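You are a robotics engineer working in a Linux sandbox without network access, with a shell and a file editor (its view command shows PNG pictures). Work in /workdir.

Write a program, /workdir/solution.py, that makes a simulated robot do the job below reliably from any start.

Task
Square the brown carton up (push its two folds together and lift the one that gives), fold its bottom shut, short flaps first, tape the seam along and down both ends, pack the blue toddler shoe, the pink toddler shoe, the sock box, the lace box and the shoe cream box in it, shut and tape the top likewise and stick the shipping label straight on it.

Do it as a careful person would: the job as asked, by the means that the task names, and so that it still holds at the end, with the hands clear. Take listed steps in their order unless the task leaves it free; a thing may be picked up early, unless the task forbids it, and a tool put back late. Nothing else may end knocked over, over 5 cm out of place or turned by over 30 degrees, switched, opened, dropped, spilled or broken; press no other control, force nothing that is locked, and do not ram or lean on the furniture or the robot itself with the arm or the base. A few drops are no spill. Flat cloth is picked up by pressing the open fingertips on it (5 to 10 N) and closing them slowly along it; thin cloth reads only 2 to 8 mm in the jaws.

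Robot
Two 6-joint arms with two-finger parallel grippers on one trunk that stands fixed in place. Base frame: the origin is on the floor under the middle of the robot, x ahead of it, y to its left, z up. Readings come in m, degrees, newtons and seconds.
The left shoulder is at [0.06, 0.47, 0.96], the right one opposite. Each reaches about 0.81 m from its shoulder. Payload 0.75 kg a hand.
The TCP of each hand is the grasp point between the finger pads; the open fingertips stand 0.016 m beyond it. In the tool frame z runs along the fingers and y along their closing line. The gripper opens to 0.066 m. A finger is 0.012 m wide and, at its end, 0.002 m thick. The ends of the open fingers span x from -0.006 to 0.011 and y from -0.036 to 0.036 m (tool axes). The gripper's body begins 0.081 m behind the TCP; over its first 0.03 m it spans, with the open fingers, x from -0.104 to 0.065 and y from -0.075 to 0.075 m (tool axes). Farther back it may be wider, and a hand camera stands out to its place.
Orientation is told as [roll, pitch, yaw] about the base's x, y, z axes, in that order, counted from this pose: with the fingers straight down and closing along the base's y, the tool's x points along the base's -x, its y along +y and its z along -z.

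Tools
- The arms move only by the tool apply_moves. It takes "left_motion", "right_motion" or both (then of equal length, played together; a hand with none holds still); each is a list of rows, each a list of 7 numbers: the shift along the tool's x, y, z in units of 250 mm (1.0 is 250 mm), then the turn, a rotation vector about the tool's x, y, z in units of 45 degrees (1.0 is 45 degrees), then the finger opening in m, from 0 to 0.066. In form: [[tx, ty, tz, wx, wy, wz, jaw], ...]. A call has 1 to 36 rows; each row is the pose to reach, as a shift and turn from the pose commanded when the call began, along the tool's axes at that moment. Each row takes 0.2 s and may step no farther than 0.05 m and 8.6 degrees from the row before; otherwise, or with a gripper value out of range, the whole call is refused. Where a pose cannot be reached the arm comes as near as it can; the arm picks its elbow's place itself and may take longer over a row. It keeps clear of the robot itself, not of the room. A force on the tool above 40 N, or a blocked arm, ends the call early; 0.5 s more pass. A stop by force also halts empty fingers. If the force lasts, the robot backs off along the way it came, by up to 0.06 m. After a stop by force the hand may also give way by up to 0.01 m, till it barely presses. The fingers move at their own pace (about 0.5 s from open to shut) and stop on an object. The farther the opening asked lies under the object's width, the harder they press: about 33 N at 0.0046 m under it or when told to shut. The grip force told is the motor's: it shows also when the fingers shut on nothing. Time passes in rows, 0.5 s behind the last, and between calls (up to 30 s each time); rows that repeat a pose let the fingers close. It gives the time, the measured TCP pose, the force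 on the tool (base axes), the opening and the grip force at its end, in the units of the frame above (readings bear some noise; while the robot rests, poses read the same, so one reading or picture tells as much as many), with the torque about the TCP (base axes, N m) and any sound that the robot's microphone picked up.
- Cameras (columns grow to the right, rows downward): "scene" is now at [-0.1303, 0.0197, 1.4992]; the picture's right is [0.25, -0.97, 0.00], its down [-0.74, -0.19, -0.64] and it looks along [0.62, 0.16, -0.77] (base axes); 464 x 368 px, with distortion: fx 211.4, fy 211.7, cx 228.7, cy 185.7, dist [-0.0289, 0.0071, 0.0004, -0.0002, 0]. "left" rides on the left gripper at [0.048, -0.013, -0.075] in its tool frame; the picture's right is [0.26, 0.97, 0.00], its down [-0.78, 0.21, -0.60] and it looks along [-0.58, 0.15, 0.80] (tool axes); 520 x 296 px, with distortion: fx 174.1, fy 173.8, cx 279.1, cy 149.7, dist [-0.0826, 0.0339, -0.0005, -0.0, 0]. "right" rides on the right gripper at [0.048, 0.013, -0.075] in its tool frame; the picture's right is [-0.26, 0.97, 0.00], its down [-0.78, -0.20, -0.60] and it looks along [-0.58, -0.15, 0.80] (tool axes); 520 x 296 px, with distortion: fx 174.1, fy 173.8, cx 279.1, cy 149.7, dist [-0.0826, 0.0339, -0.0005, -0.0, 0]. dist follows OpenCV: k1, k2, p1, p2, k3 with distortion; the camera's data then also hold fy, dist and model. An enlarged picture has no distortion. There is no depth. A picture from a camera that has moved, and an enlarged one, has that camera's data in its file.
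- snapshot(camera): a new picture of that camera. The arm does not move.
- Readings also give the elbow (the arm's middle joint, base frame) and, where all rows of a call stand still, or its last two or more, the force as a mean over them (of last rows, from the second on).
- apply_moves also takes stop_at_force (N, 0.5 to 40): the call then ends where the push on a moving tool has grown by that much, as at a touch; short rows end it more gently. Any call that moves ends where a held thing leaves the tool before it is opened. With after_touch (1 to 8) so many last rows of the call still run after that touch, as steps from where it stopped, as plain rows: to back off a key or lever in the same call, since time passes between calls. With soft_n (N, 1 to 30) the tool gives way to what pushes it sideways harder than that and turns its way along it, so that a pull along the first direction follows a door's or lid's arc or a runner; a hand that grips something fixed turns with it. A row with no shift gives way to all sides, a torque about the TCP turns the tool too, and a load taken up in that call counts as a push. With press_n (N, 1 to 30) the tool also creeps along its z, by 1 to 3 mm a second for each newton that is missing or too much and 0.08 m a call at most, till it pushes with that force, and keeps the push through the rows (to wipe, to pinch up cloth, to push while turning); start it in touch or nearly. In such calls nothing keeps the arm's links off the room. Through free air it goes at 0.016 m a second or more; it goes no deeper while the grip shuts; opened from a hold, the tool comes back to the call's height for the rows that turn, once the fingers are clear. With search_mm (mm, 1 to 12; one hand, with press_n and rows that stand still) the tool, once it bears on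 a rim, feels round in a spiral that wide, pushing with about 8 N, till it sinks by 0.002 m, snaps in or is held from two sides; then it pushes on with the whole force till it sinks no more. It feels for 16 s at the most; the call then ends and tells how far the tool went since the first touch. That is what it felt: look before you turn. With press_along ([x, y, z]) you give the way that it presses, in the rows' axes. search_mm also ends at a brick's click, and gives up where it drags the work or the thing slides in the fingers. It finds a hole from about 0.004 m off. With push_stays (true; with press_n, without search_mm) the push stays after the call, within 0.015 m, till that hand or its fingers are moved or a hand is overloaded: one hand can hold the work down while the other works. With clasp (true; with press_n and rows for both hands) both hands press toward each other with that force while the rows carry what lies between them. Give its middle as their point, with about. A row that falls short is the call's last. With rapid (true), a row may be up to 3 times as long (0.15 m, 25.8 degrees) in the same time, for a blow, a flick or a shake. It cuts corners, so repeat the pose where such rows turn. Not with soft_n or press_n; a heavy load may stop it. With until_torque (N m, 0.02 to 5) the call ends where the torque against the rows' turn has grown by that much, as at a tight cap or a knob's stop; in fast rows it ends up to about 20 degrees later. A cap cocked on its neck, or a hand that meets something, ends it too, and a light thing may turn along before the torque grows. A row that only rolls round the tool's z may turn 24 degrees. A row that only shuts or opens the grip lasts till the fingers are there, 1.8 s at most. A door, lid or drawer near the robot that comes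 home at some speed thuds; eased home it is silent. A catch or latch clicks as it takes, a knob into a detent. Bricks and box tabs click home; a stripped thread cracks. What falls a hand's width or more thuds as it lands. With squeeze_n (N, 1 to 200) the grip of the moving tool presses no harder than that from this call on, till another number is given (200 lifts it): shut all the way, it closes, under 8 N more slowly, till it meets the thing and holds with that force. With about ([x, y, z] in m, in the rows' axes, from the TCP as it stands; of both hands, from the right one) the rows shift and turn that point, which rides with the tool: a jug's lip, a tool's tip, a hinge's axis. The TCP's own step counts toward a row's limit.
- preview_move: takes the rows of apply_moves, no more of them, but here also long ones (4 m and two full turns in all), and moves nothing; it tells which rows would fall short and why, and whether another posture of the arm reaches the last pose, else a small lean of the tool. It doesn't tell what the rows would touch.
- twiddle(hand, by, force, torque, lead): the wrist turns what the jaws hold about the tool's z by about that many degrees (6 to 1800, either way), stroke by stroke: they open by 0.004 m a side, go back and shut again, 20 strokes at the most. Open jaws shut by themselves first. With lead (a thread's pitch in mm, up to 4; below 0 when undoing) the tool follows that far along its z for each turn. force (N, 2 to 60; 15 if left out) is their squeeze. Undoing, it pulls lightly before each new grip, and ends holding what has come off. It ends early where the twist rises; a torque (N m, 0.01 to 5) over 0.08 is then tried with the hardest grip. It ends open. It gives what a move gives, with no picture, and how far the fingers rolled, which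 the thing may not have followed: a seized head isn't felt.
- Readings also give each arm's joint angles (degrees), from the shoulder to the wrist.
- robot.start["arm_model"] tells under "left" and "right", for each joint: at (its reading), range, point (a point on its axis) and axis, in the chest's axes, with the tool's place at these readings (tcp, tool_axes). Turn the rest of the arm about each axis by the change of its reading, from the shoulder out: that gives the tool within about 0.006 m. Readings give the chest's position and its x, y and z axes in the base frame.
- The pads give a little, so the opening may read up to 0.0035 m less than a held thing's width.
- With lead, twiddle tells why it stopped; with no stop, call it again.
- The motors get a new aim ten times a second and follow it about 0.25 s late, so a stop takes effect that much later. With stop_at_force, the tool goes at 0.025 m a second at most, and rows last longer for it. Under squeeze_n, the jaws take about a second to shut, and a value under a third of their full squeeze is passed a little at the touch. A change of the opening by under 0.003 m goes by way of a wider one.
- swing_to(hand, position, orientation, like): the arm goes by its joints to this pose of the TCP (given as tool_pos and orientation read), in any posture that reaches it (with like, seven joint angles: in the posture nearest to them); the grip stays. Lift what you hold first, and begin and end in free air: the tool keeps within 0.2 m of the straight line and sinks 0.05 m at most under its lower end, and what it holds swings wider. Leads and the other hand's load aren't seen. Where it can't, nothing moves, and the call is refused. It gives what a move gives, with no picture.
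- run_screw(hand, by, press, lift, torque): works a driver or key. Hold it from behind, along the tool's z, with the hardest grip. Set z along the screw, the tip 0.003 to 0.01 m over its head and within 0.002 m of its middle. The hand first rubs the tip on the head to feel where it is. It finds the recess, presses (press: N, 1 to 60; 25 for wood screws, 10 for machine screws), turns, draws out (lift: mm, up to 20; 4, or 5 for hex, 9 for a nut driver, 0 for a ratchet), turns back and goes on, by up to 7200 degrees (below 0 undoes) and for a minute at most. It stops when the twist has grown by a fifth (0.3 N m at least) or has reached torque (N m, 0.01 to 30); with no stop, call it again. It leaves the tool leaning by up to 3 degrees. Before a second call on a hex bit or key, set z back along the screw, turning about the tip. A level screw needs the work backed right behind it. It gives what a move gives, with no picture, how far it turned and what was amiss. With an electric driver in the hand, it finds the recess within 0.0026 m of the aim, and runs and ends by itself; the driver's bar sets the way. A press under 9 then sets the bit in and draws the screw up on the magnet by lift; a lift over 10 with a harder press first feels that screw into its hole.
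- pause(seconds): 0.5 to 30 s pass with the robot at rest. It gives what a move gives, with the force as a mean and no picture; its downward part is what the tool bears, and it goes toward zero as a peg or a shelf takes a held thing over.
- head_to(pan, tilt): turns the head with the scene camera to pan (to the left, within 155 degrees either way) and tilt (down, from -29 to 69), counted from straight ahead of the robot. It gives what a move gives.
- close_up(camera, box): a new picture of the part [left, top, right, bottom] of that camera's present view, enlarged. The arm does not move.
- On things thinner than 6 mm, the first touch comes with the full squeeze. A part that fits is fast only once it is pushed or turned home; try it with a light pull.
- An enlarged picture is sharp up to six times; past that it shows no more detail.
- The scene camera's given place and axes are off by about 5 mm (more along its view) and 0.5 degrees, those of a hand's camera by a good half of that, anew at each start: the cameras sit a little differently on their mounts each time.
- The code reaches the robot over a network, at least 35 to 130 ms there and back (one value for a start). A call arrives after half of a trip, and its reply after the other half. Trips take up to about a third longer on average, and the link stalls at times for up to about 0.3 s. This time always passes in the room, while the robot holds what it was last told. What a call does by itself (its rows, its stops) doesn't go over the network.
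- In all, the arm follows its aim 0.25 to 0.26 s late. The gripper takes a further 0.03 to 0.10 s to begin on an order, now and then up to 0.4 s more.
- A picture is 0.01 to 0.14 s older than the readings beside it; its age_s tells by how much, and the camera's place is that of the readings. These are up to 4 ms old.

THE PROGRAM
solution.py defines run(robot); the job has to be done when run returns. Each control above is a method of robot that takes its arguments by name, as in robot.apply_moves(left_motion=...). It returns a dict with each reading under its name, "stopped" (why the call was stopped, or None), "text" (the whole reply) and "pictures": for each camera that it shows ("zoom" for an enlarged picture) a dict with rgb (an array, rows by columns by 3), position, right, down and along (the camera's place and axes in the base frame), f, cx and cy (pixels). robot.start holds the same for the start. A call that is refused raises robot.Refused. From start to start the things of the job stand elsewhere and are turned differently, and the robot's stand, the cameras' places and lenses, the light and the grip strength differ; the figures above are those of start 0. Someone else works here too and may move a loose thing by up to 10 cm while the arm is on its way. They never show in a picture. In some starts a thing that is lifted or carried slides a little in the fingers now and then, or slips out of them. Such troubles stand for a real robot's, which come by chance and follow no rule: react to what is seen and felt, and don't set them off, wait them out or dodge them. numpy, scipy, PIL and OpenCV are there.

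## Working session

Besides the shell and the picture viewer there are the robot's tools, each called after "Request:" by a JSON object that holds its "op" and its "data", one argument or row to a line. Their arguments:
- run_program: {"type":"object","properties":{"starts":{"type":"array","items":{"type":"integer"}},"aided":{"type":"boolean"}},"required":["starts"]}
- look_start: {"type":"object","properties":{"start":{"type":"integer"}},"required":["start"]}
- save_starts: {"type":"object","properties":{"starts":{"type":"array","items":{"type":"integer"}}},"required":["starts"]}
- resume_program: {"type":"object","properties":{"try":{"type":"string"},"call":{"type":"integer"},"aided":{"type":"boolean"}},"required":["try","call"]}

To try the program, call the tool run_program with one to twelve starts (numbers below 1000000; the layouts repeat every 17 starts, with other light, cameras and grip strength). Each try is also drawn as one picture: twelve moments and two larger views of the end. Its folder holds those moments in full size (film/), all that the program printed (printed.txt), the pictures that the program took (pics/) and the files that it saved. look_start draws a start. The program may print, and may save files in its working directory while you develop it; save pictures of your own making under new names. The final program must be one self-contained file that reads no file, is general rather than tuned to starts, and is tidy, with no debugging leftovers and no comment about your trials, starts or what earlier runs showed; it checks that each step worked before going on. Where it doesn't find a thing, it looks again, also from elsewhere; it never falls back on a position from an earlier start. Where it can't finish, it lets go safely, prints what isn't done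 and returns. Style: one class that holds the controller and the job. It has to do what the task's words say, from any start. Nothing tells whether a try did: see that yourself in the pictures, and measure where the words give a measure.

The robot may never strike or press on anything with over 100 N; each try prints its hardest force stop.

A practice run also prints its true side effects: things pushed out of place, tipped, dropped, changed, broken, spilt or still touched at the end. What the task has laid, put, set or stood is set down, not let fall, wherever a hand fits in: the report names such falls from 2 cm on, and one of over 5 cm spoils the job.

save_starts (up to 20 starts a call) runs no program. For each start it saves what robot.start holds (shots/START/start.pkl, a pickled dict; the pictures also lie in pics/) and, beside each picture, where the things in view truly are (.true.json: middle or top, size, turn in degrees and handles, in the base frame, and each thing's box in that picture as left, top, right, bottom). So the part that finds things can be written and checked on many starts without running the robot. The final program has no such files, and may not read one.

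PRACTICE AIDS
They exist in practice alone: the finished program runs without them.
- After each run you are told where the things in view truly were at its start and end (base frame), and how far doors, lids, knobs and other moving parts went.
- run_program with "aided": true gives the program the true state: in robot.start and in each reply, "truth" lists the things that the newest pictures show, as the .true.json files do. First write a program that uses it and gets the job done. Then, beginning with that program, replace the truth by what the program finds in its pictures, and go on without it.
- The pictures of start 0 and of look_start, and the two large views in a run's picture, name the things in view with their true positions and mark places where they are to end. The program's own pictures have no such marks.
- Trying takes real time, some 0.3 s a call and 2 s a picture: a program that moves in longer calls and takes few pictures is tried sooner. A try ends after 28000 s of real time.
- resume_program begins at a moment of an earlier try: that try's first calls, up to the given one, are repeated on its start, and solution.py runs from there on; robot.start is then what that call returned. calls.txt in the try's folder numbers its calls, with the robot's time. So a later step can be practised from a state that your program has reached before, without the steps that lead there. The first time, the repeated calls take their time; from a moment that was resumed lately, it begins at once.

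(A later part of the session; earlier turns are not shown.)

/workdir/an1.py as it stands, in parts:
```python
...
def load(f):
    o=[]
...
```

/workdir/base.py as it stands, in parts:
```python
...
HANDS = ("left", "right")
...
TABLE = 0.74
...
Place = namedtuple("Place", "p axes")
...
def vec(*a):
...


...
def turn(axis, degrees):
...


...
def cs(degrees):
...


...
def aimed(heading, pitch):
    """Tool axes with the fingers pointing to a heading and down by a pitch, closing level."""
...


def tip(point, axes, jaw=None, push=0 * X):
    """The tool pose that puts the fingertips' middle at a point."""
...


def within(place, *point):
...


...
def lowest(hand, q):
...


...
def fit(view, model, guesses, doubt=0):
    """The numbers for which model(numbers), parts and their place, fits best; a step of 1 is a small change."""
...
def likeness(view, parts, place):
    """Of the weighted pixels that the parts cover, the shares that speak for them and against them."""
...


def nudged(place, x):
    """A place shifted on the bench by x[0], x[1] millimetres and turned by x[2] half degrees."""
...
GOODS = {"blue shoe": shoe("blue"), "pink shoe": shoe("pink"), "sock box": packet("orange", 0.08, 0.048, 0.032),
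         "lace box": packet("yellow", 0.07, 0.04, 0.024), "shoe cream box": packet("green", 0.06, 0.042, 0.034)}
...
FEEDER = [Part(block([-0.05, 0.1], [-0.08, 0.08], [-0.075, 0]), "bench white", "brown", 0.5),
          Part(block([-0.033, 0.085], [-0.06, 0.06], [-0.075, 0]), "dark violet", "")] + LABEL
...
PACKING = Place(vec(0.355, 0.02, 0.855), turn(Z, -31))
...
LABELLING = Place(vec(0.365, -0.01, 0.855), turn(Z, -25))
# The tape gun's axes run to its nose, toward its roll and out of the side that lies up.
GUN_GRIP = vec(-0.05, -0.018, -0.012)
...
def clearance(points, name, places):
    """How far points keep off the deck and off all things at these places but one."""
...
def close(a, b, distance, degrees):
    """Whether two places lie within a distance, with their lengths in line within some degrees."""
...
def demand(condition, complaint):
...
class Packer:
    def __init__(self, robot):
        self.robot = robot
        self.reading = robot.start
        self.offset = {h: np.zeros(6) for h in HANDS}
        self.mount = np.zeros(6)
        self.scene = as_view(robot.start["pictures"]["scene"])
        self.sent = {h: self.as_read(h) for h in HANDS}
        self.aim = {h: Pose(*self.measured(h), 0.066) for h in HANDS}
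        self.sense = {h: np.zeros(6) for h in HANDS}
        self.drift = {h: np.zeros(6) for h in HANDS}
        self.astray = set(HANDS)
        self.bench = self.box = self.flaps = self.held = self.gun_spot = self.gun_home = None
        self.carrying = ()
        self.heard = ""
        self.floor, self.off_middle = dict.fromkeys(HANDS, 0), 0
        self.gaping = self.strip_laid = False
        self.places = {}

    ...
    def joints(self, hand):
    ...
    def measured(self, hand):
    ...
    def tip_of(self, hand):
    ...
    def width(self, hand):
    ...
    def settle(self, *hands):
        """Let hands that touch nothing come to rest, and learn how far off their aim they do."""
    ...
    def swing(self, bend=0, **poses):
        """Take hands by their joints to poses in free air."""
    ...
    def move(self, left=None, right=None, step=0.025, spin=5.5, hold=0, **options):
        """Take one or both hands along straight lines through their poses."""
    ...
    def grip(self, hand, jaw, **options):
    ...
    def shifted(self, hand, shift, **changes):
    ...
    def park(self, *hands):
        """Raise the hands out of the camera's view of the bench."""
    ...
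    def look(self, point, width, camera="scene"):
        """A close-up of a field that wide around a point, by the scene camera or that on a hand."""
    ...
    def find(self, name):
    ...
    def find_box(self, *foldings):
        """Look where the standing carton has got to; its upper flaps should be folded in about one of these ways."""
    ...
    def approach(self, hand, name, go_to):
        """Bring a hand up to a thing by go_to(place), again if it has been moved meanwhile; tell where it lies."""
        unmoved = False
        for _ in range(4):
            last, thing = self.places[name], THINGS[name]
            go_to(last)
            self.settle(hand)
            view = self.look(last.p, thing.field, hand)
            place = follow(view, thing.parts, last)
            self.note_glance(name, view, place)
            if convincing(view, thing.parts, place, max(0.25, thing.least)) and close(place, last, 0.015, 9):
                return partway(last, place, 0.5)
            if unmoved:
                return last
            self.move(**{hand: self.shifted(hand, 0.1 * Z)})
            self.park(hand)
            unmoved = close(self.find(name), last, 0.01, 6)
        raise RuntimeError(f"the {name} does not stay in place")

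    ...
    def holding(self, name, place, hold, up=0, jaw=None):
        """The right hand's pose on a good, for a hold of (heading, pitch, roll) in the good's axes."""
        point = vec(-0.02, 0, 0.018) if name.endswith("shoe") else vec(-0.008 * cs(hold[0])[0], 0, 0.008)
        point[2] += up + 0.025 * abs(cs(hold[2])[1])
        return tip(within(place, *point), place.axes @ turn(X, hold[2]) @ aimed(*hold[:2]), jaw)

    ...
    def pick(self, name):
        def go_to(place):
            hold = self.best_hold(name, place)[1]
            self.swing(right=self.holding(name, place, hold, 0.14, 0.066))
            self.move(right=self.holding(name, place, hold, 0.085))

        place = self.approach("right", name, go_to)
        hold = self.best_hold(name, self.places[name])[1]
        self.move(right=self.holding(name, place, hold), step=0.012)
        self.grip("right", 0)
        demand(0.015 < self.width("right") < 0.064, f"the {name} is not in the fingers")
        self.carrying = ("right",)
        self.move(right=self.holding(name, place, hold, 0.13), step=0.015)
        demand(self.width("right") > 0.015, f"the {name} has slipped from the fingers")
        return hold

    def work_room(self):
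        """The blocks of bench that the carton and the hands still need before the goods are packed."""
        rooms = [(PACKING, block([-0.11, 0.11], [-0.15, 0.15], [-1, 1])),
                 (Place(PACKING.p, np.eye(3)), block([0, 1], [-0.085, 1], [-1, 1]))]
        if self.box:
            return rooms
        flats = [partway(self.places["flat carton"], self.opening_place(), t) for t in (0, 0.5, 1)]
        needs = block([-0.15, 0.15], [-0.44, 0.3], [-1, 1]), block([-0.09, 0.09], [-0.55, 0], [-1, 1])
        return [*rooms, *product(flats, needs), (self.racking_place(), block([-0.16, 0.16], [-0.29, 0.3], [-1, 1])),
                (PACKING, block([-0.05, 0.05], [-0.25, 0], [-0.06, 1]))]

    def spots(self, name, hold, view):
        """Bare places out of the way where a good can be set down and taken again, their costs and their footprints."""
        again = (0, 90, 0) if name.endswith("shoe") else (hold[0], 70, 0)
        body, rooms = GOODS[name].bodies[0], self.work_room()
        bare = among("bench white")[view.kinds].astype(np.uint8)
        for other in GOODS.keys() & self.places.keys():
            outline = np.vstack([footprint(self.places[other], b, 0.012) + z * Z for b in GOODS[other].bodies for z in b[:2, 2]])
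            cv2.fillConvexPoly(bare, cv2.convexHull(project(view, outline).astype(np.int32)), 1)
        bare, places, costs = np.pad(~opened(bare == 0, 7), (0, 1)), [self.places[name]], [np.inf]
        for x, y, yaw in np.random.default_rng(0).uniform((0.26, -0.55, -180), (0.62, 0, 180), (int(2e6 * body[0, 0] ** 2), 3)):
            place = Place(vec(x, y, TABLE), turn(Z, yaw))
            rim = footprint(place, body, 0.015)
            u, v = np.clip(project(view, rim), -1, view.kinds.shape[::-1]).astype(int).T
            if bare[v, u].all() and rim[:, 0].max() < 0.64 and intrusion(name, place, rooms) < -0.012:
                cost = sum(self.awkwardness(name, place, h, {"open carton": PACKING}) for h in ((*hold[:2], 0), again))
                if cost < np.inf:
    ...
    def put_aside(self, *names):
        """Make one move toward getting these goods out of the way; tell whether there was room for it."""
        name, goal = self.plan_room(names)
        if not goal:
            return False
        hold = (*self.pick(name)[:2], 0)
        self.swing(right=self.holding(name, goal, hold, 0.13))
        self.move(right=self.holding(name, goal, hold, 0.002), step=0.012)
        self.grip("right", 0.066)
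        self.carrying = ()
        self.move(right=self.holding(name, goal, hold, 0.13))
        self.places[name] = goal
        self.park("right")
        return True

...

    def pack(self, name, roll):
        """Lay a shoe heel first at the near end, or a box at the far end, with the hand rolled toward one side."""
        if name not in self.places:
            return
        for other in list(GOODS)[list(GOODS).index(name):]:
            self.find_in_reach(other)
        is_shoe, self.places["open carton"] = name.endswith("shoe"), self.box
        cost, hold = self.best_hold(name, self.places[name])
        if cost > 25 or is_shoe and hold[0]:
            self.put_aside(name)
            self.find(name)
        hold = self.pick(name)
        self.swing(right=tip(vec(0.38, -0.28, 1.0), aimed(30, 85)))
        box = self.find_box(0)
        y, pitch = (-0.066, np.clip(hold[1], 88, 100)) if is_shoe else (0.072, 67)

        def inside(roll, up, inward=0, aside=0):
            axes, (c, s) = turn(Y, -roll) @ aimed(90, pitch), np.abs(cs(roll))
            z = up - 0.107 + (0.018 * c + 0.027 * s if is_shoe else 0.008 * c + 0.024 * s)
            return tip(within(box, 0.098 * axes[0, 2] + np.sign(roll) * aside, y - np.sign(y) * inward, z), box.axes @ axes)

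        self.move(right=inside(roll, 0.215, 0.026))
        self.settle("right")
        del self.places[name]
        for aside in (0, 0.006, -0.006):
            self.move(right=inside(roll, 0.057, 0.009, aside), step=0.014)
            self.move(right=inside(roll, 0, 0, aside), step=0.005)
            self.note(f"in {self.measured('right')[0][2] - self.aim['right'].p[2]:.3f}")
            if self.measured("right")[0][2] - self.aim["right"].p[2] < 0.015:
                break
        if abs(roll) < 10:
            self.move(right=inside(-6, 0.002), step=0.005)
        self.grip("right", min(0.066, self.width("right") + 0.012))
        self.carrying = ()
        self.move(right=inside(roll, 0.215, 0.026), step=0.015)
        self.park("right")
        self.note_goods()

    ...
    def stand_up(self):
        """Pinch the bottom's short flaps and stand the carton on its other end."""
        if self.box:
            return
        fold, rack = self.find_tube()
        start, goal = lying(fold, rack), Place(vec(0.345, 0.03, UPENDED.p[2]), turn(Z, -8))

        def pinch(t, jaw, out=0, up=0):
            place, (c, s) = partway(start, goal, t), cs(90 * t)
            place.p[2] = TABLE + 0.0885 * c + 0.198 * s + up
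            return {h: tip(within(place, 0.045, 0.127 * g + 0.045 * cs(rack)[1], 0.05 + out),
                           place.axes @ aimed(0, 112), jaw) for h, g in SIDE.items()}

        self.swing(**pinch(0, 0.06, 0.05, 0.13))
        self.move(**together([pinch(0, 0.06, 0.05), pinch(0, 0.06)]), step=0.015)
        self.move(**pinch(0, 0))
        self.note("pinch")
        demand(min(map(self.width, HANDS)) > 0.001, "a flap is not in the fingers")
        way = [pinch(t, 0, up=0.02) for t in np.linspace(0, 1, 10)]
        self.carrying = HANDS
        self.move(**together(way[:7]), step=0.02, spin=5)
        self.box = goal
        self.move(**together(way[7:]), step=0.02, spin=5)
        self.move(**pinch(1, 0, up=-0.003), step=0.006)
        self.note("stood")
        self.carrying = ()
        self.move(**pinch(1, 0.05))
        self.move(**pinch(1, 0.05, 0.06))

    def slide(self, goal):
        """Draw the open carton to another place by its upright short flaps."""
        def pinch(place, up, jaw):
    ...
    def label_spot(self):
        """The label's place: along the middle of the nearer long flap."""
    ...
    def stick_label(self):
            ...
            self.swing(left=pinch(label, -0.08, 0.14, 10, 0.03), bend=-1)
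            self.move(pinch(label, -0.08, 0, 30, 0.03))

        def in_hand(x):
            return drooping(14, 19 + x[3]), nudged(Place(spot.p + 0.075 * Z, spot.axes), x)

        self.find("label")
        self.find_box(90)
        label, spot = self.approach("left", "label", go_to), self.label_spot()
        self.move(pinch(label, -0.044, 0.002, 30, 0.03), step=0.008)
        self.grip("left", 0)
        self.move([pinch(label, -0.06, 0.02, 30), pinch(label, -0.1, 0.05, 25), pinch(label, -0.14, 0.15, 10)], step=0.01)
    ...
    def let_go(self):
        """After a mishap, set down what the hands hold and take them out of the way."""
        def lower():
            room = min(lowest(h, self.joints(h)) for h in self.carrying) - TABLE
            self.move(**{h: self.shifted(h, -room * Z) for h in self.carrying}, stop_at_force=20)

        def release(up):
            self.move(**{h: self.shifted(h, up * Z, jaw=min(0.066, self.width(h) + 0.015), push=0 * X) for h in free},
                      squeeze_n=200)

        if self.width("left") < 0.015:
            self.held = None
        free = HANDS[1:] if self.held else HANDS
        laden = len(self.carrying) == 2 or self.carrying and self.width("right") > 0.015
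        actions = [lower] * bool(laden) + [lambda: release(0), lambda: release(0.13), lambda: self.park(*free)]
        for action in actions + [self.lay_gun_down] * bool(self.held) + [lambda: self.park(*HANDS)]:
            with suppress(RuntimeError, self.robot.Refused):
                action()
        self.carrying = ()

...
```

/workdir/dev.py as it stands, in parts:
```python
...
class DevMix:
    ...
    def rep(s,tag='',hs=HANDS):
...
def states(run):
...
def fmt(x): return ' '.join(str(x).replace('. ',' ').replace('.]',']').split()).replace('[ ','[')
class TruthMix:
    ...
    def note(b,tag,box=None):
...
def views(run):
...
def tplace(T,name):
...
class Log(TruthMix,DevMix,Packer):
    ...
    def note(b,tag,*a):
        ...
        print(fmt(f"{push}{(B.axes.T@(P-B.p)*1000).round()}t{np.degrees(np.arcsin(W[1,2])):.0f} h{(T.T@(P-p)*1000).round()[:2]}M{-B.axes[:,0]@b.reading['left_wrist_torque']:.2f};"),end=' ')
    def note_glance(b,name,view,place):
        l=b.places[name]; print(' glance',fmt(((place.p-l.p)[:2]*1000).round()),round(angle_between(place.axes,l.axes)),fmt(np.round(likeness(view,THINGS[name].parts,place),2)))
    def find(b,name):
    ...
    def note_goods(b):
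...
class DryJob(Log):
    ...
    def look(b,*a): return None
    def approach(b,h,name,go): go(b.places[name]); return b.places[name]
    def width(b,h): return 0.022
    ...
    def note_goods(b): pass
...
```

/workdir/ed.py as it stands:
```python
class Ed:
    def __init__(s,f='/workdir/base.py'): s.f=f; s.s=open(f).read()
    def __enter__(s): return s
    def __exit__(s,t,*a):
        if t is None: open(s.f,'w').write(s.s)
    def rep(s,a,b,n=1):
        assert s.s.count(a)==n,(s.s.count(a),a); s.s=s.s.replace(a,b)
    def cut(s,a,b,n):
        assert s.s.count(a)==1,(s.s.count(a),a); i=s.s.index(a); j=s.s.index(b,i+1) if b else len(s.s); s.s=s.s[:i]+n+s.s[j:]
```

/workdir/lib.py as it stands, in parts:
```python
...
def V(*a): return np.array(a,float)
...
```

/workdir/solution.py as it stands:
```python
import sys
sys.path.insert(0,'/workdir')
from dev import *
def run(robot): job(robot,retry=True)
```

View /workdir/pics/a.png

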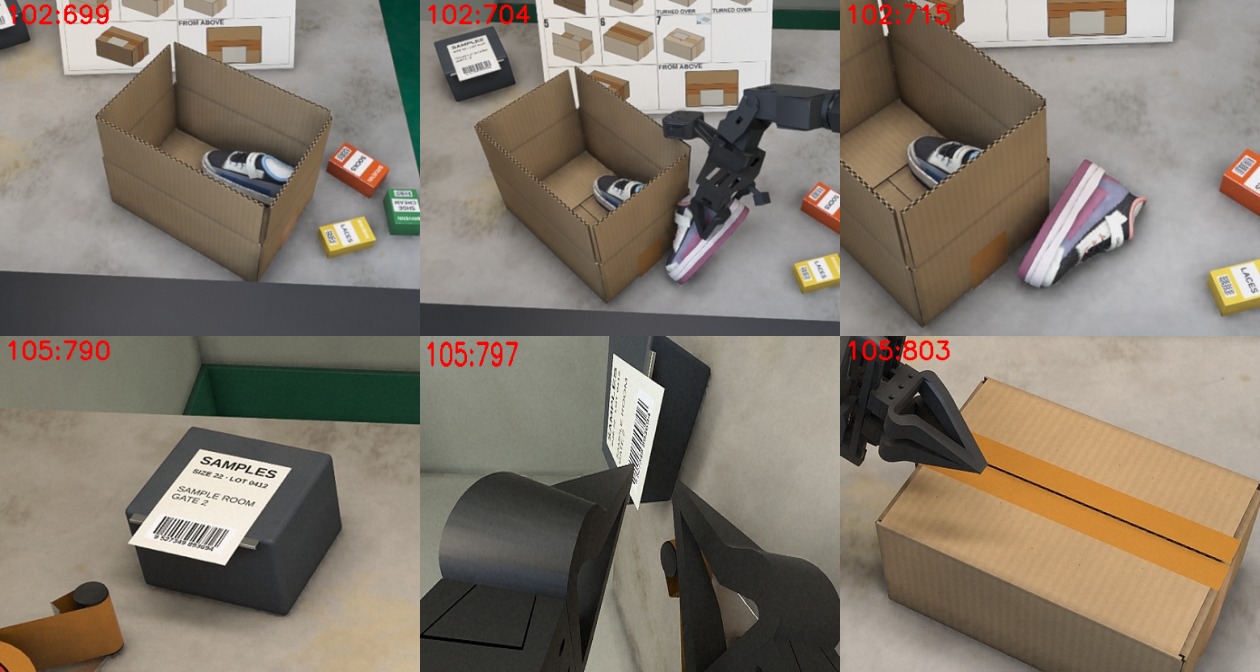

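```bash
cd /workdir && sed -n '/^def views/,/^def /p' dev.py | cut -c1-250; cat > /tmp/g.py <<'EOF'
import sys; sys.path.insert(0,'/workdir')
from dev import *
for n,s,r in states('122_start102'):
    if 694<=n<=704 or 276<=n<=283 or 340<=n<=343:
        t=s['truth'].get('pink toddler shoe')
        if t: print(n,t['centre'],t['yaw'],t.get('tilt'),r['right_tool_pos'],r['right_gripper_width'],r['right_finger_force'])
EOF
python /tmp/g.py; ls runs/122_start102/pics | wc -l; ls runs/122_start102/pics | grep -v zoom | head -8
```

```text
def views(run):
    o=[]
    with open(rundir(run)+'/views.pkl','rb') as f:
        try:
            while True: o.append(pickle.load(f)); o[-1]['view']=View(*o[-1]['view'])
        except EOFError: return o
PAL=dict(other=(0,255,255),bench=(150,150,150),white=(255,255,255),dark=(0,0,0),violet=(90,0,160),blue=(80,160,255),pink=(255,150,200),brown=(150,110,50),tape=(255,170,0),red=(255,0,0),orange=(255,90,0),yellow=(255,255,0),green=(0,200,0),hidden=(0,70
def paint(v): return np.array([PAL[k] for k in KINDS],np.uint8)[v.kinds]
276 [0.531, -0.209, 0.781] -173.0 0 [0.5524, -0.1999, 0.7792] 0.0659 0.0
277 [0.53, -0.206, 0.781] -172.0 0 [0.5525, -0.2008, 0.7785] 0.0509 20.9
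278 [0.529, -0.207, 0.905] -173.0 1 [0.5517, -0.2024, 0.9024] 0.0509 21.1
279 [0.543, -0.244, 0.903] -180.0 1 [0.5659, -0.2426, 0.9002] 0.0509 20.7
280 [0.543, -0.244, 0.903] 180.0 1 [0.5657, -0.2428, 0.9005] 0.0509 21.1
281 [0.54, -0.24, 0.788] 173.0 19 [0.5764, -0.2305, 0.8426] 0.0 11.6
282 [0.54, -0.24, 0.788] 173.0 19 [0.5764, -0.2305, 0.8426] 0.0 11.6
283 [0.54, -0.24, 0.788] 173.0 19 [0.5764, -0.2305, 0.8426] 0.0 11.6
340 [0.538, -0.255, 0.781] 175.0 0 [0.556, -0.2517, 0.778] 0.066 0.0
341 [0.538, -0.253, 0.781] 175.0 0 [0.5564, -0.2526, 0.7781] 0.0519 21.3
342 [0.536, -0.254, 0.781] 176.0 0 [0.5576, -0.2531, 0.863] 0.0 15.9
343 [0.536, -0.254, 0.781] 176.0 0 [0.5576, -0.2531, 0.863] 0.0 15.9
694 [0.536, -0.254, 0.781] 176.0 0 [0.5557, -0.2491, 0.7792] 0.066 0.2
695 [0.535, -0.251, 0.781] 177.0 0 [0.556, -0.2502, 0.779] 0.0513 20.9
696 [0.535, -0.251, 0.904] 177.0 1 [0.5556, -0.2505, 0.9016] 0.0513 20.8
697 [0.402, -0.268, 0.977] -7.0 85 [0.3789, -0.2789, 1.0158] 0.0503 18.8
698 [0.401, -0.268, 0.977] -7.0 85 [0.3785, -0.279, 1.0157] 0.0503 19.4
699 [0.401, -0.268, 0.977] -7.0 85 [0.3785, -0.279, 1.0157] 0.0503 19.4
700 [0.31, 0.023, 0.969] 148.0 89 [0.3109, -0.0008, 1.0122] 0.0503 18.4
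701 [0.31, 0.024, 0.969] 148.0 89 [0.3111, -0.0003, 1.0123] 0.0503 18.9
702 [0.304, 0.02, 0.825] 94.0 67 [0.3002, -0.008, 0.8587] 0.05 18.4
703 [0.317, 0.017, 0.819] 116.0 63 [0.3219, -0.0081, 0.8439] 0.054 20.5
704 [0.317, 0.017, 0.819] 116.0 63 [0.3219, -0.0081, 0.8439] 0.054 20.5
638
000_left.json
000_left.png
000_right.json
000_right.png
000_scene.json
000_scene.png
007_scene.json
007_scene.png
```

```bash
cd /workdir && ls runs/122_start102/pics | grep png | sed 's/.*_//' | sort | uniq -c; cat > /tmp/g.py <<'EOF'
import sys; sys.path.insert(0,'/workdir')
from dev import *
import glob
for d in sorted(glob.glob('runs/1[12]*_start*')):
    try: V=[v for v in views(d[5:]) if v['who']=='approach' and abs(v['point'][2]-0.815)<1e-3]
    except Exception as e: continue
    for v in V[:2]:
        view=v['view']; T=tplace(v['truth'],'label')
        if not T: continue
        last=Place(v['point'],T.axes)
        def m(x): 
            P=nudged(last,x); x=np.r_[x,0,0,0]
            return FEEDER,Place(P.p+x[3]*Z/1000,P.axes@turn(X,x[4]/2)@turn(Y,x[5]/2))
        o=f"{d[5:]} scene{(T.axes.T@(last.p-T.p)*1000).round()[:2]}"
        for k in (3,4,6):
            x=fit(view,m,[np.zeros(k)]+([np.r_[x,np.zeros(k-len(x))]] if k>3 else [])); P=m(x)[1]
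            o+=f" {(T.axes.T@(within(P,-.05,0,0)-within(T,-.05,0,0))*1000).round()}{(x[4:]/2).round() if k==6 else ''}{np.subtract(*likeness(view,*m(x))):.2f}"
        print(fmt(o))
EOF
python /tmp/g.py; grep -h "^label off.* 75\]" runs/11[0-9]*/log.txt runs/122*/log.txt | grep -v "\[0 0\]"
```

```text
      4 left.png
     17 right.png
      7 scene.png
    291 zoom.png
114_start8 scene[10 2] [3 3 0]0.65 [8 3 -3]0.71 [12 3 -6][1 -1]0.74
115_start111 scene[-4 4] [-13 0 0]0.65 [-8 1 -3]0.70 [-5 1 -5][1 -1]0.72
115_start112 scene[0 -2] [-3 -4 0]0.55 [5 -3 -5]0.61 [8 -3 -7][-1 -2]0.64
116_start113 scene[-2 6] [-2 4 0]0.71 [-4 4 1]0.70 [-2 5 -0][-3 -2]0.75
116_start117 scene[2 -2] [-6 -4 0]0.66 [-1 -3 -3]0.70 [5 -3 -7][2 -2]0.76
122_start105 scene[-13 7] [-25 7 0]0.58 [-10 9 -11]0.74 [-10 8 -11][2 -0]0.74
122_start105 scene[-13 6] [-26 7 0]0.56 [-9 10 -12]0.74 [-10 9 -11][2 -0]0.73
122_start108 scene[-4 -9] [-12 -7 0]0.61 [1 -6 -8]0.78 [1 -6 -9][1 -0]0.78
122_start111 scene[-4 4] [-13 -2 0]0.64 [-9 -1 -3]0.68 [-6 -1 -4][1 -1]0.69
122_start111 scene[-3 4] [-14 -2 0]0.59 [-9 -2 -3]0.64 [4 -2 -11][-1 -6]0.68
122_start116 scene[-4 5] [0 -0 0]0.72 [-6 -0 4]0.70 [-5 0 3][-2 -2]0.72
label off[4 2 75] 0 [0.63 0.23] true[-46 1 55] -1 t29
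label off[8 2 75] 0 [0.6 0.26] true[-43 -1 49] -2 t30
label off[-1 -5 75] -2 [0.66 0.2 ] true[-46 10 47] -3 t30
label off[10 3 75] 3 [0.6 0.26] true[-44 -3 51] 1 t30
label off[8 2 75] 1 [0.65 0.23] true[-40 -2 50] -1 t29
label off[5 -1 75] 1 [0.65 0.22] true[-48 1 54] -0 t29
label off[-7 -0 75] -2 [0.67 0.21] true[-45 13 52] -4 t29
```

```bash
cd /workdir && for r in 116_start113 116_start117 122_start105 122_start108 122_start111 122_start116; do echo -n "$r: "; sed -n '/^== 8/,/^== 13/p' runs/$r/log.txt | grep -E " in | pick |^goods" | sed -E 's/.*pick ([a-z]+).*\) *$/&/; s/.*pick ([a-z]+).* ([0-9]+) (\(.*\))/\1\3/; s/.* in ([-0-9.]+) .*R e.*F\[[-0-9]+ [-0-9]+ ([-0-9]+)\].*/\1 F\2;/' | grep -v goods | tr '\n' ' '; echo; grep "^goods" runs/$r/log.txt | tail -1; done; grep -B6 -A8 "not in the fingers" runs/122_start107/log.txt | grep -E "pick|glance|OFF|fail"; grep -B6 -A8 "box is not in the fingers" runs/122_start111/log.txt | grep -E "pick|glance|OFF|fail"; sed -n 203,254p base.py | grep -v '^$'
```

```text
116_start113: blue(0, 90, 0) -0.001 F1; pink(0, 90, 0) 0.010 F10; sock(0, 70, 20) sock(0, 70, 0) -0.000 F2; lace(0, 70, 0) 0.002 F3; shoe(180, 70, 0) 0.011 F8; 
goods blue[47 -45 -66] t0 pink[-44 -44 -66] t0 sock[-56 82 -91] t0 lace[-4 79 -95] t0 shoe[54 82 -90] t0
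116_start117: blue(0, 90, 0) 0.001 F0; pink(0, 90, 0) 0.008 F9; sock(180, 80, 0) 0.005 F4; lace(0, 70, 0) 0.006 F1; shoe(0, 70, 0) 0.011 F8; 
goods blue[47 -35 -67] t1 pink[-52 -42 -66] t1 sock[-60 86 -90] t1 lace[-4 89 -95] t1 shoe[56 91 -91] t1
122_start105: blue(0, 90, 0) -0.001 F4; pink(0, 90, 0) 0.011 F11; sock(180, 80, 0) 0.005 F7; lace(180, 70, 0) 0.006 F5; shoe(0, 70, 0) 0.010 F8; 
goods blue[47 -40 -68] t2 pink[-53 -39 -65] t2 sock[-56 84 -90] t2 lace[-0 88 -96] t2 shoe[58 89 -93] t2
122_start108: blue(0, 90, 0) -0.001 F1; pink(0, 90, -10) 0.007 F8; sock(0, 70, 0) 0.001 F2; lace(0, 70, 0) 0.007 F6; shoe(0, 70, 0) 0.003 F4; 
goods blue[47 -38 -67] t0 pink[-52 -39 -67] t0 sock[-63 84 -92] t0 lace[-8 91 -96] t0 shoe[56 88 -91] t0
122_start111: blue(0, 90, 0) 0.004 F5; pink(0, 90, 0) 0.005 F7; sock(0, 80, 0) 0.006 F4; lace(0, 70, 0) Could not pack the lace box: the lace box is not in the fingers lace(0, 70, 0) 0.010 F7; shoe(180, 70, 0) 0.008 F6; 
goods blue[43 -32 -67] t2 pink[-46 -39 -65] t2 sock[-60 83 -90] t2 lace[-7 86 -95] t2 shoe[53 85 -92] t2
122_start116: 
goods blue[46 -46 -66] t0 pink[-57 -43 -66] t0 sock[-57 82 -91] t0 lace[-4 82 -95] t0 shoe[55 83 -90] t0
 glance [-1 4] 1 [0.28 0.17]
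[217] pick shoe cream box [250 -391] 11 13 (180, 70, -10)
 glance [1 2] 1 [0.33 0.04]
[226] FAIL ['make_room:961', 'put_aside:945', 'pick:263', 'pick:884']
[228] fail box[336 58 805] -10 tilt90 rack2 b0 L e[0 0 0] F[-0 1 -0] w0 R e[-1 0 0] F[0 -0 1] w0
[248] pick lace box [559 -116] -177 0 (180, 70, 0)
 glance [-6 3] 1 [0.62 0.01]
[277] pick blue shoe [446 -236] -13 2 (0, 90, 0)
 glance [-5 2] 2 [0.74 0.04]
[525] pick lace box [382 -371] -119 0 (0, 70, 0)
 glance [-3 -3] 3 [0.29 0.01]
[533] FAIL ['pack:975', 'pick:263', 'pick:884']
[534] fail box[352 14 857] -29 tilt2 rack90 r-2 f-1 L e[-4 1 -1] F[-1 -0 0] w0 R e[-1 -1 -1] F[1 2 1] w0
[544] pick lace box [464 -404] -130 0 (0, 70, 0)
 glance [-2 -2] 3 [0.24 0.01]
 glance [-3 -1] 3 [0.24 0.01]
[580] pick shoe cream box [272 -371] 76 5 (180, 70, 0)
 glance [-2 -3] 4 [0.41 0.04]
# Kinds of pixel: ranges of hue, saturation and brightness against the bench. Later ones go first.
KINDS = {
    "hidden": (0, 0, 0, 0, 0, 0), "other": (0, 360, 0, 1, 0, 2), "bench": (0, 360, 0, 0.2, 0.55, 2), "white": (0, 360, 0, 0.2, 1.12, 2),
    "dark": (0, 360, 0, 1, 0, 0.55), "violet": (200, 360, 0.15, 1, 0.25, 2), "blue": (185, 215, 0.15, 0.6, 0.85, 2),
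    "pink": (335, 380, 0.15, 0.5, 0.8, 2), "brown": (22, 46, 0.16, 1, 0.2, 2), "tape": (24, 42, 0.54, 1, 0.2, 2),
    "red": (350, 371, 0.48, 1, 0.3, 2), "orange": (11, 25, 0.5, 1, 0.4, 2), "yellow": (44, 68, 0.3, 1, 0.5, 2),
    "green": (110, 157, 0.3, 1, 0.25, 2)}
# A convex piece of a thing: the kinds of pixel that speak for it, those that say nothing, and its weight.
Part = namedtuple("Part", "corners fitting neutral weight", defaults=("dark", 1))
def kinds(rgb, bench):
    relative = cv2.GaussianBlur(np.minimum(rgb / bench, 253 / bench.max()).astype(np.float32), None, 0.6)
    hue, saturation, value = cv2.split(cv2.cvtColor(relative, cv2.COLOR_RGB2HSV))
    value = np.maximum(value, (rgb / bench).mean(axis=2))
    found = np.zeros(hue.shape, np.uint8)
    for i, (h0, h1, s0, s1, v0, v1) in enumerate(KINDS.values()):
        found[((hue - h0) % 360 <= h1 - h0) & (saturation >= s0) & (saturation <= s1) & (value >= v0) & (value <= v1)] = i
    return found
def arm_pieces(hand, q):
    """Convex pieces of a forearm and of the body of its hand."""
    p, axes, pivots = forward(hand, q)
    spans = (([-0.035, 0.03], [-0.075, 0.075], [-0.092, -0.072]), ([-0.105, 0], [-0.022, 0.022], [-0.135, -0.09]),
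             ([-0.035, 0.035], [-0.03, 0.03], [-0.22, -0.07]))
    return [p + block(*s) @ axes.T for s in spans] + [np.vstack([pivots[i][0] + block(*[[-0.025, 0.025]] * 3) for i in (2, 4)])]
def finger_pieces(hand, q, jaw):
    p, axes, _ = forward(hand, q)
    finger = np.vstack([HAND[:8] - 0.033 * Y, HAND[:8] * (1, 0, 1)]) + jaw / 2 * Y
    return [p + finger * (1, side, 1) @ axes.T for side in (1, -1)]
def uncovered(view, pieces):
    """The pixels of a view that the robot's deck and these pieces leave free."""
    points = at_height(view, np.indices(view.rgb.shape[1::-1]).T, DECK[1])
    free = ((points[..., 0] > DECK[0]) | ((points - view.p) @ view.axes[:, 2] < 0)).astype(np.uint8, order="C")
    for piece in pieces:
        cv2.fillConvexPoly(free, cv2.convexHull(project(view, piece).clip(-3e4, 3e4).astype(np.int32)), 0)
    return free > 0
def sorted_out(view, bench, shown):
    """The view with the kinds of its shown pixels, judged against the bench as this very picture shows it."""
    pale = view.rgb[among("bench white")[kinds(view.rgb, bench)] & shown]
    own = np.median(pale, axis=0) if len(pale) > 20000 else bench
    return view._replace(kinds=shown * kinds(view.rgb, own * np.sqrt(bench.sum() / own.sum())))
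```

```bash
cd /workdir && grep -n "carrying" base.py | cut -c1-90 | tr '\n' ';'; cat > /tmp/e1.py <<'EOF'
from ed import Ed
with Ed() as e:
    e.rep('''        self.carrying = ("right",)
''','''        self.load = name, place, hold
''')
    e.rep('''has slipped from the fingers")
        return hold
''','''has slipped from the fingers")
        return hold

    def check_hold(self):
        """Make sure that the good is still in the fingers, and that a shoe has not swivelled in them."""
        name, place, hold = self.load
        demand(self.width("right") > 0.015, f"the {name} has slipped from the fingers")
        if name.endswith("shoe"):
            gripped, parts, pivot = self.holding(name, place, hold), GOODS[name].parts[1:], self.tip_of("right")
            view, level = self.look(pivot, 0.3), self.measured("right")[1] @ gripped.axes.T @ place.axes

            def model(x):
                axes = level @ turn(Y, x[3])
                return parts, Place(pivot + x[:3] / 1000 - axes @ SHOE_GRIP, axes)

            x = fit(view, model, [vec(0, 0, 0, a) for a in range(-30, 121, 10)], vec(3, 3, 3, 0))
            self.note_hold(view, model, x)
            demand(abs(x[3]) < 25, f"the {name} has swivelled in the fingers")

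    def set_down(self, place, hold, sweep=0):
        """Set the good on the bench; a sweep about its far end brings one that hangs in the fingers level again."""
        name = self.load[0]
        way = [(within(place, sweep * (1 - c), 0, 0.002 + 0.095 * s), place.axes) for c, s in map(cs, (85, 65, 45, 25, 0))]
        self.move(right=self.holding(name, Place(*way[0]), hold, 0.035))
        self.move(right=[self.holding(name, Place(*w), hold) for w in way], step=0.012)
        self.grip("right", 0.066)
        self.load, self.places[name] = None, place
        self.move(right=self.holding(name, place, hold, 0.13))
''')
    e.rep('point = vec(-0.02, 0, 0.018) if name.endswith("shoe") else vec(-0.008 * cs(hold[0])[0], 0, 0.008)\n        point[2] += up + 0.025 * abs(cs(hold[2])[1])\n',
          'point = SHOE_GRIP if name.endswith("shoe") else vec(-0.008 * cs(hold[0])[0], 0, 0.008)\n        point = point + (up + 0.025 * abs(cs(hold[2])[1])) * Z\n')
    e.rep("# The tape gun's axes run","SHOE_GRIP = vec(-0.02, 0, 0.018)\n# The tape gun's axes run")
    e.cut('        self.move(right=self.holding(name, goal, hold, 0.002)','        self.park("right")\n        return True','''        self.check_hold()
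        self.set_down(goal, hold)
''')
    e.rep('''    def pack(self, name, roll):''','''    def lies_outside(self, name):
        with suppress(RuntimeError):
            return clearance(self.find(name).p[None], name, {"open carton": self.box}) > 0
        return False

    def pack(self, name, roll):''')
    e.rep('''        if name not in self.places:
            return
        for other''','''        if not close(self.box, PACKING, 0.035, 10):
            self.slide(PACKING)
        if name in self.brought and not self.lies_outside(name):
            self.places.pop(name, None)
            return
        for other''')
    e.rep('tip(vec(0.38, -0.28, 1.0), aimed(30, 85))','tip(vec(0.4, -0.3, 1.05), aimed(30, 85))')
    e.cut('        self.move(right=inside(roll, 0.215, 0.026))\n        self.settle','        self.note_goods()','''        self.brought.add(name)
        self.move(right=inside(roll, 0.285 if is_shoe else 0.24, 0.026))
        self.settle("right")
        self.check_hold()
        demand(close(self.find_box(0), box, 0.02, 7), "the carton has been moved")
        for aside in (0, 0.006, -0.006):
            self.move(right=inside(roll, 0.057, 0.009, aside), step=0.014)
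            self.move(right=inside(roll, 0, 0, aside), step=0.005)
            short = self.measured("right")[0][2] - self.aim["right"].p[2]
            self.note(f"in {short:.3f}")
            if short < 0.015:
                break
        demand(short < 0.04, f"the {name} does not go in")
        if abs(roll) < 10:
            self.move(right=inside(-6, 0.002), step=0.005)
        self.grip("right", min(0.066, self.width("right") + 0.012))
        self.load = None
        del self.places[name]
        self.move(right=[self.shifted("right", -0.02 * self.aim["right"].axes[:, 2]), inside(roll, 0.215, 0.026)], step=0.015)
        self.park("right")
''')
    e.rep('self.carrying = ()\n        self.heard','self.load, self.brought = None, set()\n        self.heard')
    e.rep('self.gaping = self.strip_laid = False','self.gaping = self.carrying = self.strip_laid = False')
    e.rep('self.carrying = HANDS','self.carrying = True',2)
    e.cut('        def lower():','        def release(up)','''        def lower():
            room = min(lowest(h, self.joints(h)) for h in HANDS) - TABLE
            self.move(**{h: self.shifted(h, -room * Z) for h in HANDS}, stop_at_force=20)

        def put_back():
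            self.move(right=self.shifted("right", max(0, 1.07 - self.aim["right"].p[2]) * Z))
            self.swing(right=self.holding(*self.load, 0.28))
            self.set_down(*self.load[1:], 0.095)

''')
    e.cut('        laden = len(self.carrying)','        for action in actions','''        laden = bool(self.load) and self.width("right") > 0.015
        actions = [lower] * self.carrying + [put_back] * laden + [lambda: release(0), lambda: release(0.13), lambda: self.park(*free)]
''')
    e.rep('''                action()
        self.carrying = ()''','''                action()
        self.carrying, self.load = False, None''')
    e.rep('self.carrying = ()','self.carrying = False',2)
    e.rep('max(0.25, thing.least)','max(0.2, thing.least)')
    # label
    e.rep('''        def in_hand(x):''','''        def on_feeder(x):
            return FEEDER, nudged(Place(rough.p + x[3] * Z / 1000, rough.axes), x)

        def in_hand(x):''')
    e.rep('''        label, spot = self.approach("left", "label", go_to), self.label_spot()
        self.move(pinch(label, -0.044, 0.002, 30, 0.03), step=0.008)
''','''        rough, spot = self.approach("left", "label", go_to), self.label_spot()
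        label = on_feeder(fit(self.look(rough.p, 0.3, "left"), on_feeder, [vec(-z, 0, 0, z) for z in (-8, 0, 8)]).clip(-20, 20))[1]
        self.move([pinch(label, -0.075, 0.002, 30, 0.03), pinch(label, -0.042, 0.002, 30, 0.03)], step=0.008)
''')
with Ed('dev.py') as e:
    e.rep("    def note_glance(b,name,view,place):\n        l=","    def note_hold(b,view,model,x): print(' hold',fmt(x.round()),fmt(np.round(likeness(view,*model(x)),2)))\n    def note_glance(b,name,view,place):\n        l=")
EOF
PYTHONPATH=/workdir python /tmp/e1.py; sed -n '/^class DryJob/,/^def /p' dev.py | cut -c1-200; cat dryall.py | cut -c1-200
```

```text
498:        self.carrying = ();885:        self.carrying = ("right",);950:        self.carrying = ();998:        self.carrying = ();1129:        self.carrying = HANDS;1135:        self.carrying = ();1180:        self.carrying = HANDS;1186:        self.carrying = ();1561:            room = min(lowest(h, self.joints(h)) for h in self.carrying) - TABLE;1562:            self.move(**{h: self.shifted(h, -room * Z) for h in self.carrying}, stop_;1571:        laden = len(self.carrying) == 2 or self.carrying and self.width("right") > 0.;1576:        self.carrying = ();class DryJob(Log):
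    def calibrate(b): b.park(*HANDS)
    def look(b,*a): return None
    def approach(b,h,name,go): go(b.places[name]); return b.places[name]
    def width(b,h): return 0.022
    def measured(b,h): return b.aim[h][:2] if hasattr(b,'aim') and b.aim[h].push.any() else super().measured(h)
    def tip_of(b,h): return b.aim[h].p+0.016*b.aim[h].axes[:,2]
    def note(b,*a):
        if os.environ.get('Q'): super().note(*a)
    def find(b,name):
        if name not in b.places: b.places[name]=tplace(b.T,name)
        return b.places[name]
    def find_tube(b): b.k=getattr(b,'k',-1)+1; return b.places['flat carton'],(-88,-6)[min(b.k,1)]
    def find_box(b,*f): b.flaps=np.zeros(4); return b.box
    def find_roller(b): b.held=Place(vec(.141,.032,.131),turn(Y,-5)@GUN_SLANT.T)
    def note_goods(b): pass
    def note_label(b,*a): pass
    def note_push(b,*a): pass
    def roll(b,*a,**k): super().roll(*a,**k); b.heard+='snap'*int(a[0][0]==0.17); return 'rip'
    def plan_room(b,*a):
        b.look=lambda *a:b.room; P=super().plan_room(*a); del b.look; return P
def job(robot,first=0,last=99,AT=None,extra=None,retry=False,before=None):
from dev import *
from lay import truth
import io,contextlib,traceback
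cv2.setNumThreads(1)
import base; base.follow=lambda v,p,P:P; base.fit=lambda v,m,g,*a:g[0]; base.convincing=lambda *a:True; base.redness=lambda *a:np.ones(3)
def one(s):
    b=DryJob(Dry(s)); T=pickle.load(open('pics/lay.pkl','rb'))[s]; v=loadview(f'/workdir/shots/{s}/pics/000_scene.png'); v=sorted_out(v,bench_colour(v),uncovered(v,[])); g=search(v,THINGS['tape gun'],
    g.p[0]=np.clip(g.p[0],0.44,0.5); T.setdefault('red tape gun',dict(centre=g.p,yaw=heading(g))); b.T=T; g=tplace(T,'tape gun')
    v=View(None,vec(0.45,-0.2,2),np.column_stack([-Y,-X,-Z]),500,vec(232,187)); P=at_height(v,np.indices((464,374)).T,TABLE)
    b.room=v._replace(kinds=2*((P[...,1]>g.p[1]-0.985)&(P[...,0]>(0.26 if 12<=s<=15 else 0.225))))
    o=io.StringIO()
    if not os.environ.get('ROOM'): b.put_aside=lambda *n:None; b.make_room=lambda:(setattr(b,'gun_spot',b.find('tape gun')),b.find('flat carton'))
    with contextlib.redirect_stdout(o):
        for i,(w,f,*a) in enumerate(b.steps()):
            try: f(*a)
            except Exception as e: print('ERR',w,e,[f'{x.name}:{x.lineno}' for x in traceback.extract_tb(e.__traceback__)][1:-1]); b.park(*HANDS); b.box=b.box or UPENDED
            if b.robot.ymax>g.p[1]+0.21: print('ERR wall',w,round(g.p[1]+0.235-b.robot.ymax,3))
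            b.robot.ymax=0
    t=o.getvalue().replace('[0] ','')
    if not os.environ.get('V'): t='\n'.join(l for l in t.split('\n') if 'ERR' in l)
    return [(l[:170],s) for l in t.split('\n') if l]
if __name__=='__main__':
    from multiprocessing import Pool
    D={}
    with Pool(2) as p:
        for l,s in sum(p.map(one,[int(a) for a in sys.argv[1:]] or range(17)),[]): D.setdefault(l,[]).append(s)
    for l in D: print(D[l],l)
    print('dry done')
```

```bash
cd /workdir && sed -i "s/(-88,-6)\[min(b.k,1)\]/(-88,-72,-6)[min(b.k,2)]/; s/^    def note_goods(b): pass/    def note_goods(b): pass\n    def check_hold(b): pass/" dev.py && export OMP_NUM_THREADS=1 && python dryall.py 2>&1 | tail -8 | cut -c1-200
```

```text
[5] ERR wall shut and tape its top 0.019
[13] ERR wall shut and tape its top 0.013
[14] ERR wall shut and tape its top 0.008
dry done
```

```bash
cd /workdir && cp base.py base_r123.py && cat solution.py | tail -1
```

```text
def run(robot): job(robot,retry=True)
```

Request:
{"op": "run_program", "data": {
  "starts": [107,114,102],
  "aided": true
}}

```text
start 107: the program ran to its end; ended at 885 s after 514 calls; force stops 0; side effects: none; picture: runs/123_start107/film.png
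truly, at the start (base frame, m): blue toddler shoe middle [0.448, -0.239, 0.781], turned -15.0 degrees; brown carton inside top [0.302, 0.15, 0.828], turned -100.0 degrees; pink toddler shoe middle [0.497, -0.408, 0.781], turned -12.0 degrees; sock box middle [0.275, -0.193, 0.756], turned -127.0 degrees; lace box middle [0.562, -0.118, 0.752], turned 93.0 degrees; shoe cream box middle [0.253, -0.393, 0.757], turned -78.0 degrees; shipping label middle [0.608, 0.234, 0.815], turned -89.0 degrees; brown carton back wall middle [0.322, -0.026, 0.752], turned to 178.0 degrees (shut 90.0, open 0.0); brown carton back top flap middle [0.419, -0.043, 0.752], turned to 0.0 degrees (shut 90.0, open 0.0); brown carton left wall middle [0.357, 0.181, 0.749], turned to 2.0 degrees (shut 90.0, open 0.0); brown carton left bottom flap middle [0.264, 0.197, 0.749], turned to 0.0 degrees (shut 90.0, open 0.0); brown carton back bottom flap middle [0.224, -0.009, 0.752], turned to 0.0 degrees (shut 90.0, open 0.0); brown carton front bottom flap middle [0.253, 0.158, 0.742], turned to 0.0 degrees (shut 90.0, open 0.0); brown carton left top flap middle [0.451, 0.165, 0.749], turned to 0.0 degrees (shut 90.0, open 0.0); brown carton front top flap middle [0.448, 0.125, 0.742], turned to 0.0 degrees (shut 90.0, open 0.0); red tape gun middle [0.461, 0.42, 0.769], turned 2.0 degrees
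truly, at the end (base frame, m): brown carton middle [0.381, 0.042, 0.742], turned -89.0 degrees; blue toddler shoe middle [0.526, -0.3, 0.781], turned -12.0 degrees; brown carton inside top [0.331, 0.041, 0.828], turned -89.0 degrees; pink toddler shoe middle [0.497, -0.408, 0.781], turned -12.0 degrees; sock box middle [0.345, -0.487, 0.756], turned -170.0 degrees; lace box middle [0.493, -0.5, 0.752], turned 75.0 degrees; shoe cream box middle [0.253, -0.393, 0.757], turned -78.0 degrees; shipping label middle [0.608, 0.234, 0.815], turned -89.0 degrees
truly, parts that move: brown carton back wall turns from 90 (shut) to 0 (open) degrees: 178 at the start, 59.2 to 178 on the way, 112.5 at the end; brown carton back top flap turns from 90 (shut) to 0 (open) degrees: 0 at the start, -0.1 to 0 on the way, -0 at the end; brown carton left wall turns from 90 (shut) to 0 (open) degrees: 2 at the start, 2 to 120.9 on the way, 67.5 at the end; brown carton left bottom flap turns from 90 (shut) to 0 (open) degrees: 0 at the start, -0.8 to 0 on the way, -0.4 at the end; brown carton back bottom flap turns from 90 (shut) to 0 (open) degrees: 0 at the start, -0.3 to 1.1 on the way, 0.9 at the end; brown carton front bottom flap turns from 90 (shut) to 0 (open) degrees: 0 at the start, 0 to 1.1 on the way, 1.1 at the end; brown carton left top flap turns from 90 (shut) to 0 (open) degrees: 0 at the start, -0.3 to 0 on the way, -0.2 at the end; brown carton front top flap turns from 90 (shut) to 0 (open) degrees: 0 at the start, 0 to 0.6 on the way, 0.5 at the end
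ERR RuntimeError('step 2') [] 514

start 114: the program ran to its end; ended at 932 s after 516 calls; force stops 1, the hardest at 49 N; side effects: none; picture: runs/123_start114/film.png
truly, at the start (base frame, m): blue toddler shoe middle [0.465, -0.113, 0.781], turned -20.0 degrees; brown carton inside top [0.474, 0.224, 0.828], turned -96.0 degrees; pink toddler shoe middle [0.575, -0.229, 0.781], turned -9.0 degrees; sock box middle [0.344, -0.234, 0.756], turned -98.0 degrees; lace box middle [0.505, -0.342, 0.752], turned -143.0 degrees; shoe cream box middle [0.369, -0.321, 0.757], turned -152.0 degrees; shipping label middle [0.759, 0.303, 0.815], turned -58.0 degrees; brown carton back bottom flap middle [0.409, 0.06, 0.752], turned to 0.0 degrees (shut 90.0, open 0.0); brown carton front bottom flap middle [0.425, 0.229, 0.742], turned to 0.0 degrees (shut 90.0, open 0.0); brown carton left bottom flap middle [0.433, 0.268, 0.749], turned to 0.0 degrees (shut 90.0, open 0.0); brown carton back wall middle [0.507, 0.05, 0.752], turned to 178.0 degrees (shut 90.0, open 0.0); brown carton left wall middle [0.528, 0.259, 0.749], turned to 2.0 degrees (shut 90.0, open 0.0); brown carton back top flap middle [0.606, 0.041, 0.752], turned to 0.0 degrees (shut 90.0, open 0.0); brown carton front top flap middle [0.622, 0.21, 0.742], turned to 0.0 degrees (shut 90.0, open 0.0); brown carton left top flap middle [0.622, 0.25, 0.749], turned to 0.0 degrees (shut 90.0, open 0.0)
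truly, at the end (base frame, m): brown carton middle [0.45, 0.069, 0.881], turned -26.0 degrees; blue toddler shoe middle [0.39, -0.396, 0.781], turned -8.0 degrees; brown carton inside top [0.487, 0.147, 0.931], turned -26.0 degrees; pink toddler shoe middle [0.5, -0.254, 0.781], turned 172.0 degrees; sock box middle [0.574, -0.412, 0.756], turned -91.0 degrees; lace box middle [0.505, -0.342, 0.752], turned -143.0 degrees; shoe cream box middle [0.37, -0.313, 0.757], turned -152.0 degrees; shipping label middle [0.759, 0.303, 0.815], turned -58.0 degrees; brown carton left bottom flap middle [0.395, 0.187, 0.976], turned to 1.5 degrees (shut 90.0, open 0.0); brown carton back bottom flap middle [0.565, 0.19, 0.98], turned to 9.1 degrees (shut 90.0, open 0.0); brown carton left wall middle [0.395, 0.188, 0.881], turned to 72.3 degrees (shut 90.0, open 0.0); brown carton front bottom flap middle [0.449, 0.068, 0.98], turned to -1.1 degrees (shut 90.0, open 0.0)
truly, parts that move: brown carton back bottom flap turns from 90 (shut) to 0 (open) degrees: 0 at the start, 0 to 10.7 on the way, 9.1 at the end; brown carton front bottom flap turns from 90 (shut) to 0 (open) degrees: 0 at the start, -1.1 to 0.8 on the way, -1.1 at the end; brown carton left bottom flap turns from 90 (shut) to 0 (open) degrees: 0 at the start, -6.1 to 4.7 on the way, 1.5 at the end; brown carton back wall turns from 90 (shut) to 0 (open) degrees: 178 at the start, 45 to 178 on the way, 107.7 at the end; brown carton left wall turns from 90 (shut) to 0 (open) degrees: 2 at the start, 2 to 135 on the way, 72.3 at the end; brown carton back top flap turns from 90 (shut) to 0 (open) degrees: 0 at the start, 0 to 0.1 on the way, 0.1 at the end; brown carton front top flap turns from 90 (shut) to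 0 (open) degrees: 0 at the start, 0 to 0.6 on the way, 0.2 at the end; brown carton left top flap turns from 90 (shut) to 0 (open) degrees: 0 at the start, 0 to 0.1 on the way, 0.1 at the end
ERR RuntimeError('step 5') [] 516

start 102: the program ran to its end; ended at 2352 s after 1335 calls; force stops 1, the hardest at 49 N; side effects: none; picture: runs/123_start102/film.png
truly, at the start (base frame, m): blue toddler shoe middle [0.463, 0.081, 0.781], turned 6.0 degrees; brown carton inside top [0.348, 0.396, 0.828], turned -81.0 degrees; pink toddler shoe middle [0.462, -0.056, 0.781], turned 153.0 degrees; sock box middle [0.281, -0.082, 0.756], turned -96.0 degrees; lace box middle [0.292, 0.024, 0.752], turned -105.0 degrees; shoe cream box middle [0.337, -0.174, 0.757], turned -76.0 degrees; shipping label middle [0.694, 0.45, 0.815], turned -61.0 degrees; brown carton left wall middle [0.391, 0.444, 0.749], turned to 2.0 degrees (shut 90.0, open 0.0); brown carton left bottom flap middle [0.297, 0.429, 0.749], turned to 0.0 degrees (shut 90.0, open 0.0); brown carton front bottom flap middle [0.3, 0.389, 0.742], turned to 0.0 degrees (shut 90.0, open 0.0); brown carton back wall middle [0.423, 0.236, 0.752], turned to 178.0 degrees (shut 90.0, open 0.0); brown carton left top flap middle [0.485, 0.458, 0.749], turned to 0.0 degrees (shut 90.0, open 0.0); brown carton back bottom flap middle [0.325, 0.221, 0.752], turned to 0.0 degrees (shut 90.0, open 0.0); brown carton front top flap middle [0.495, 0.419, 0.742], turned to 0.0 degrees (shut 90.0, open 0.0); brown carton back top flap middle [0.521, 0.251, 0.752], turned to 0.0 degrees (shut 90.0, open 0.0)
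truly, at the end (base frame, m): brown carton middle [0.441, -0.043, 0.797], turned -114.0 degrees; shipping label middle [0.32, 0.015, 0.855], turned 153.0 degrees
truly, parts that move: brown carton left wall turns from 90 (shut) to 0 (open) degrees: 2 at the start, 2 to 135 on the way, 89.8 at the end; brown carton left bottom flap turns from 90 (shut) to 0 (open) degrees: 0 at the start, -6.4 to 103.5 on the way, 89.7 at the end; brown carton front bottom flap turns from 90 (shut) to 0 (open) degrees: 0 at the start, 0 to 90.3 on the way, 90 at the end; brown carton back wall turns from 90 (shut) to 0 (open) degrees: 178 at the start, 45 to 178 on the way, 90.2 at the end; brown carton left top flap turns from 90 (shut) to 0 (open) degrees: 0 at the start, -6.1 to 103.3 on the way, 89.7 at the end; brown carton back bottom flap turns from 90 (shut) to 0 (open) degrees: 0 at the start, -0.9 to 90.3 on the way, 90 at the end; brown carton front top flap turns from 90 (shut) to 0 (open) degrees: 0 at the start, -1.5 to 90.3 on the way, 88.8 at the end; brown carton back top flap turns from 90 (shut) to 0 (open) degrees: 0 at the start, -0.9 to 90.3 on the way, 90 at the end
END 1335
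```

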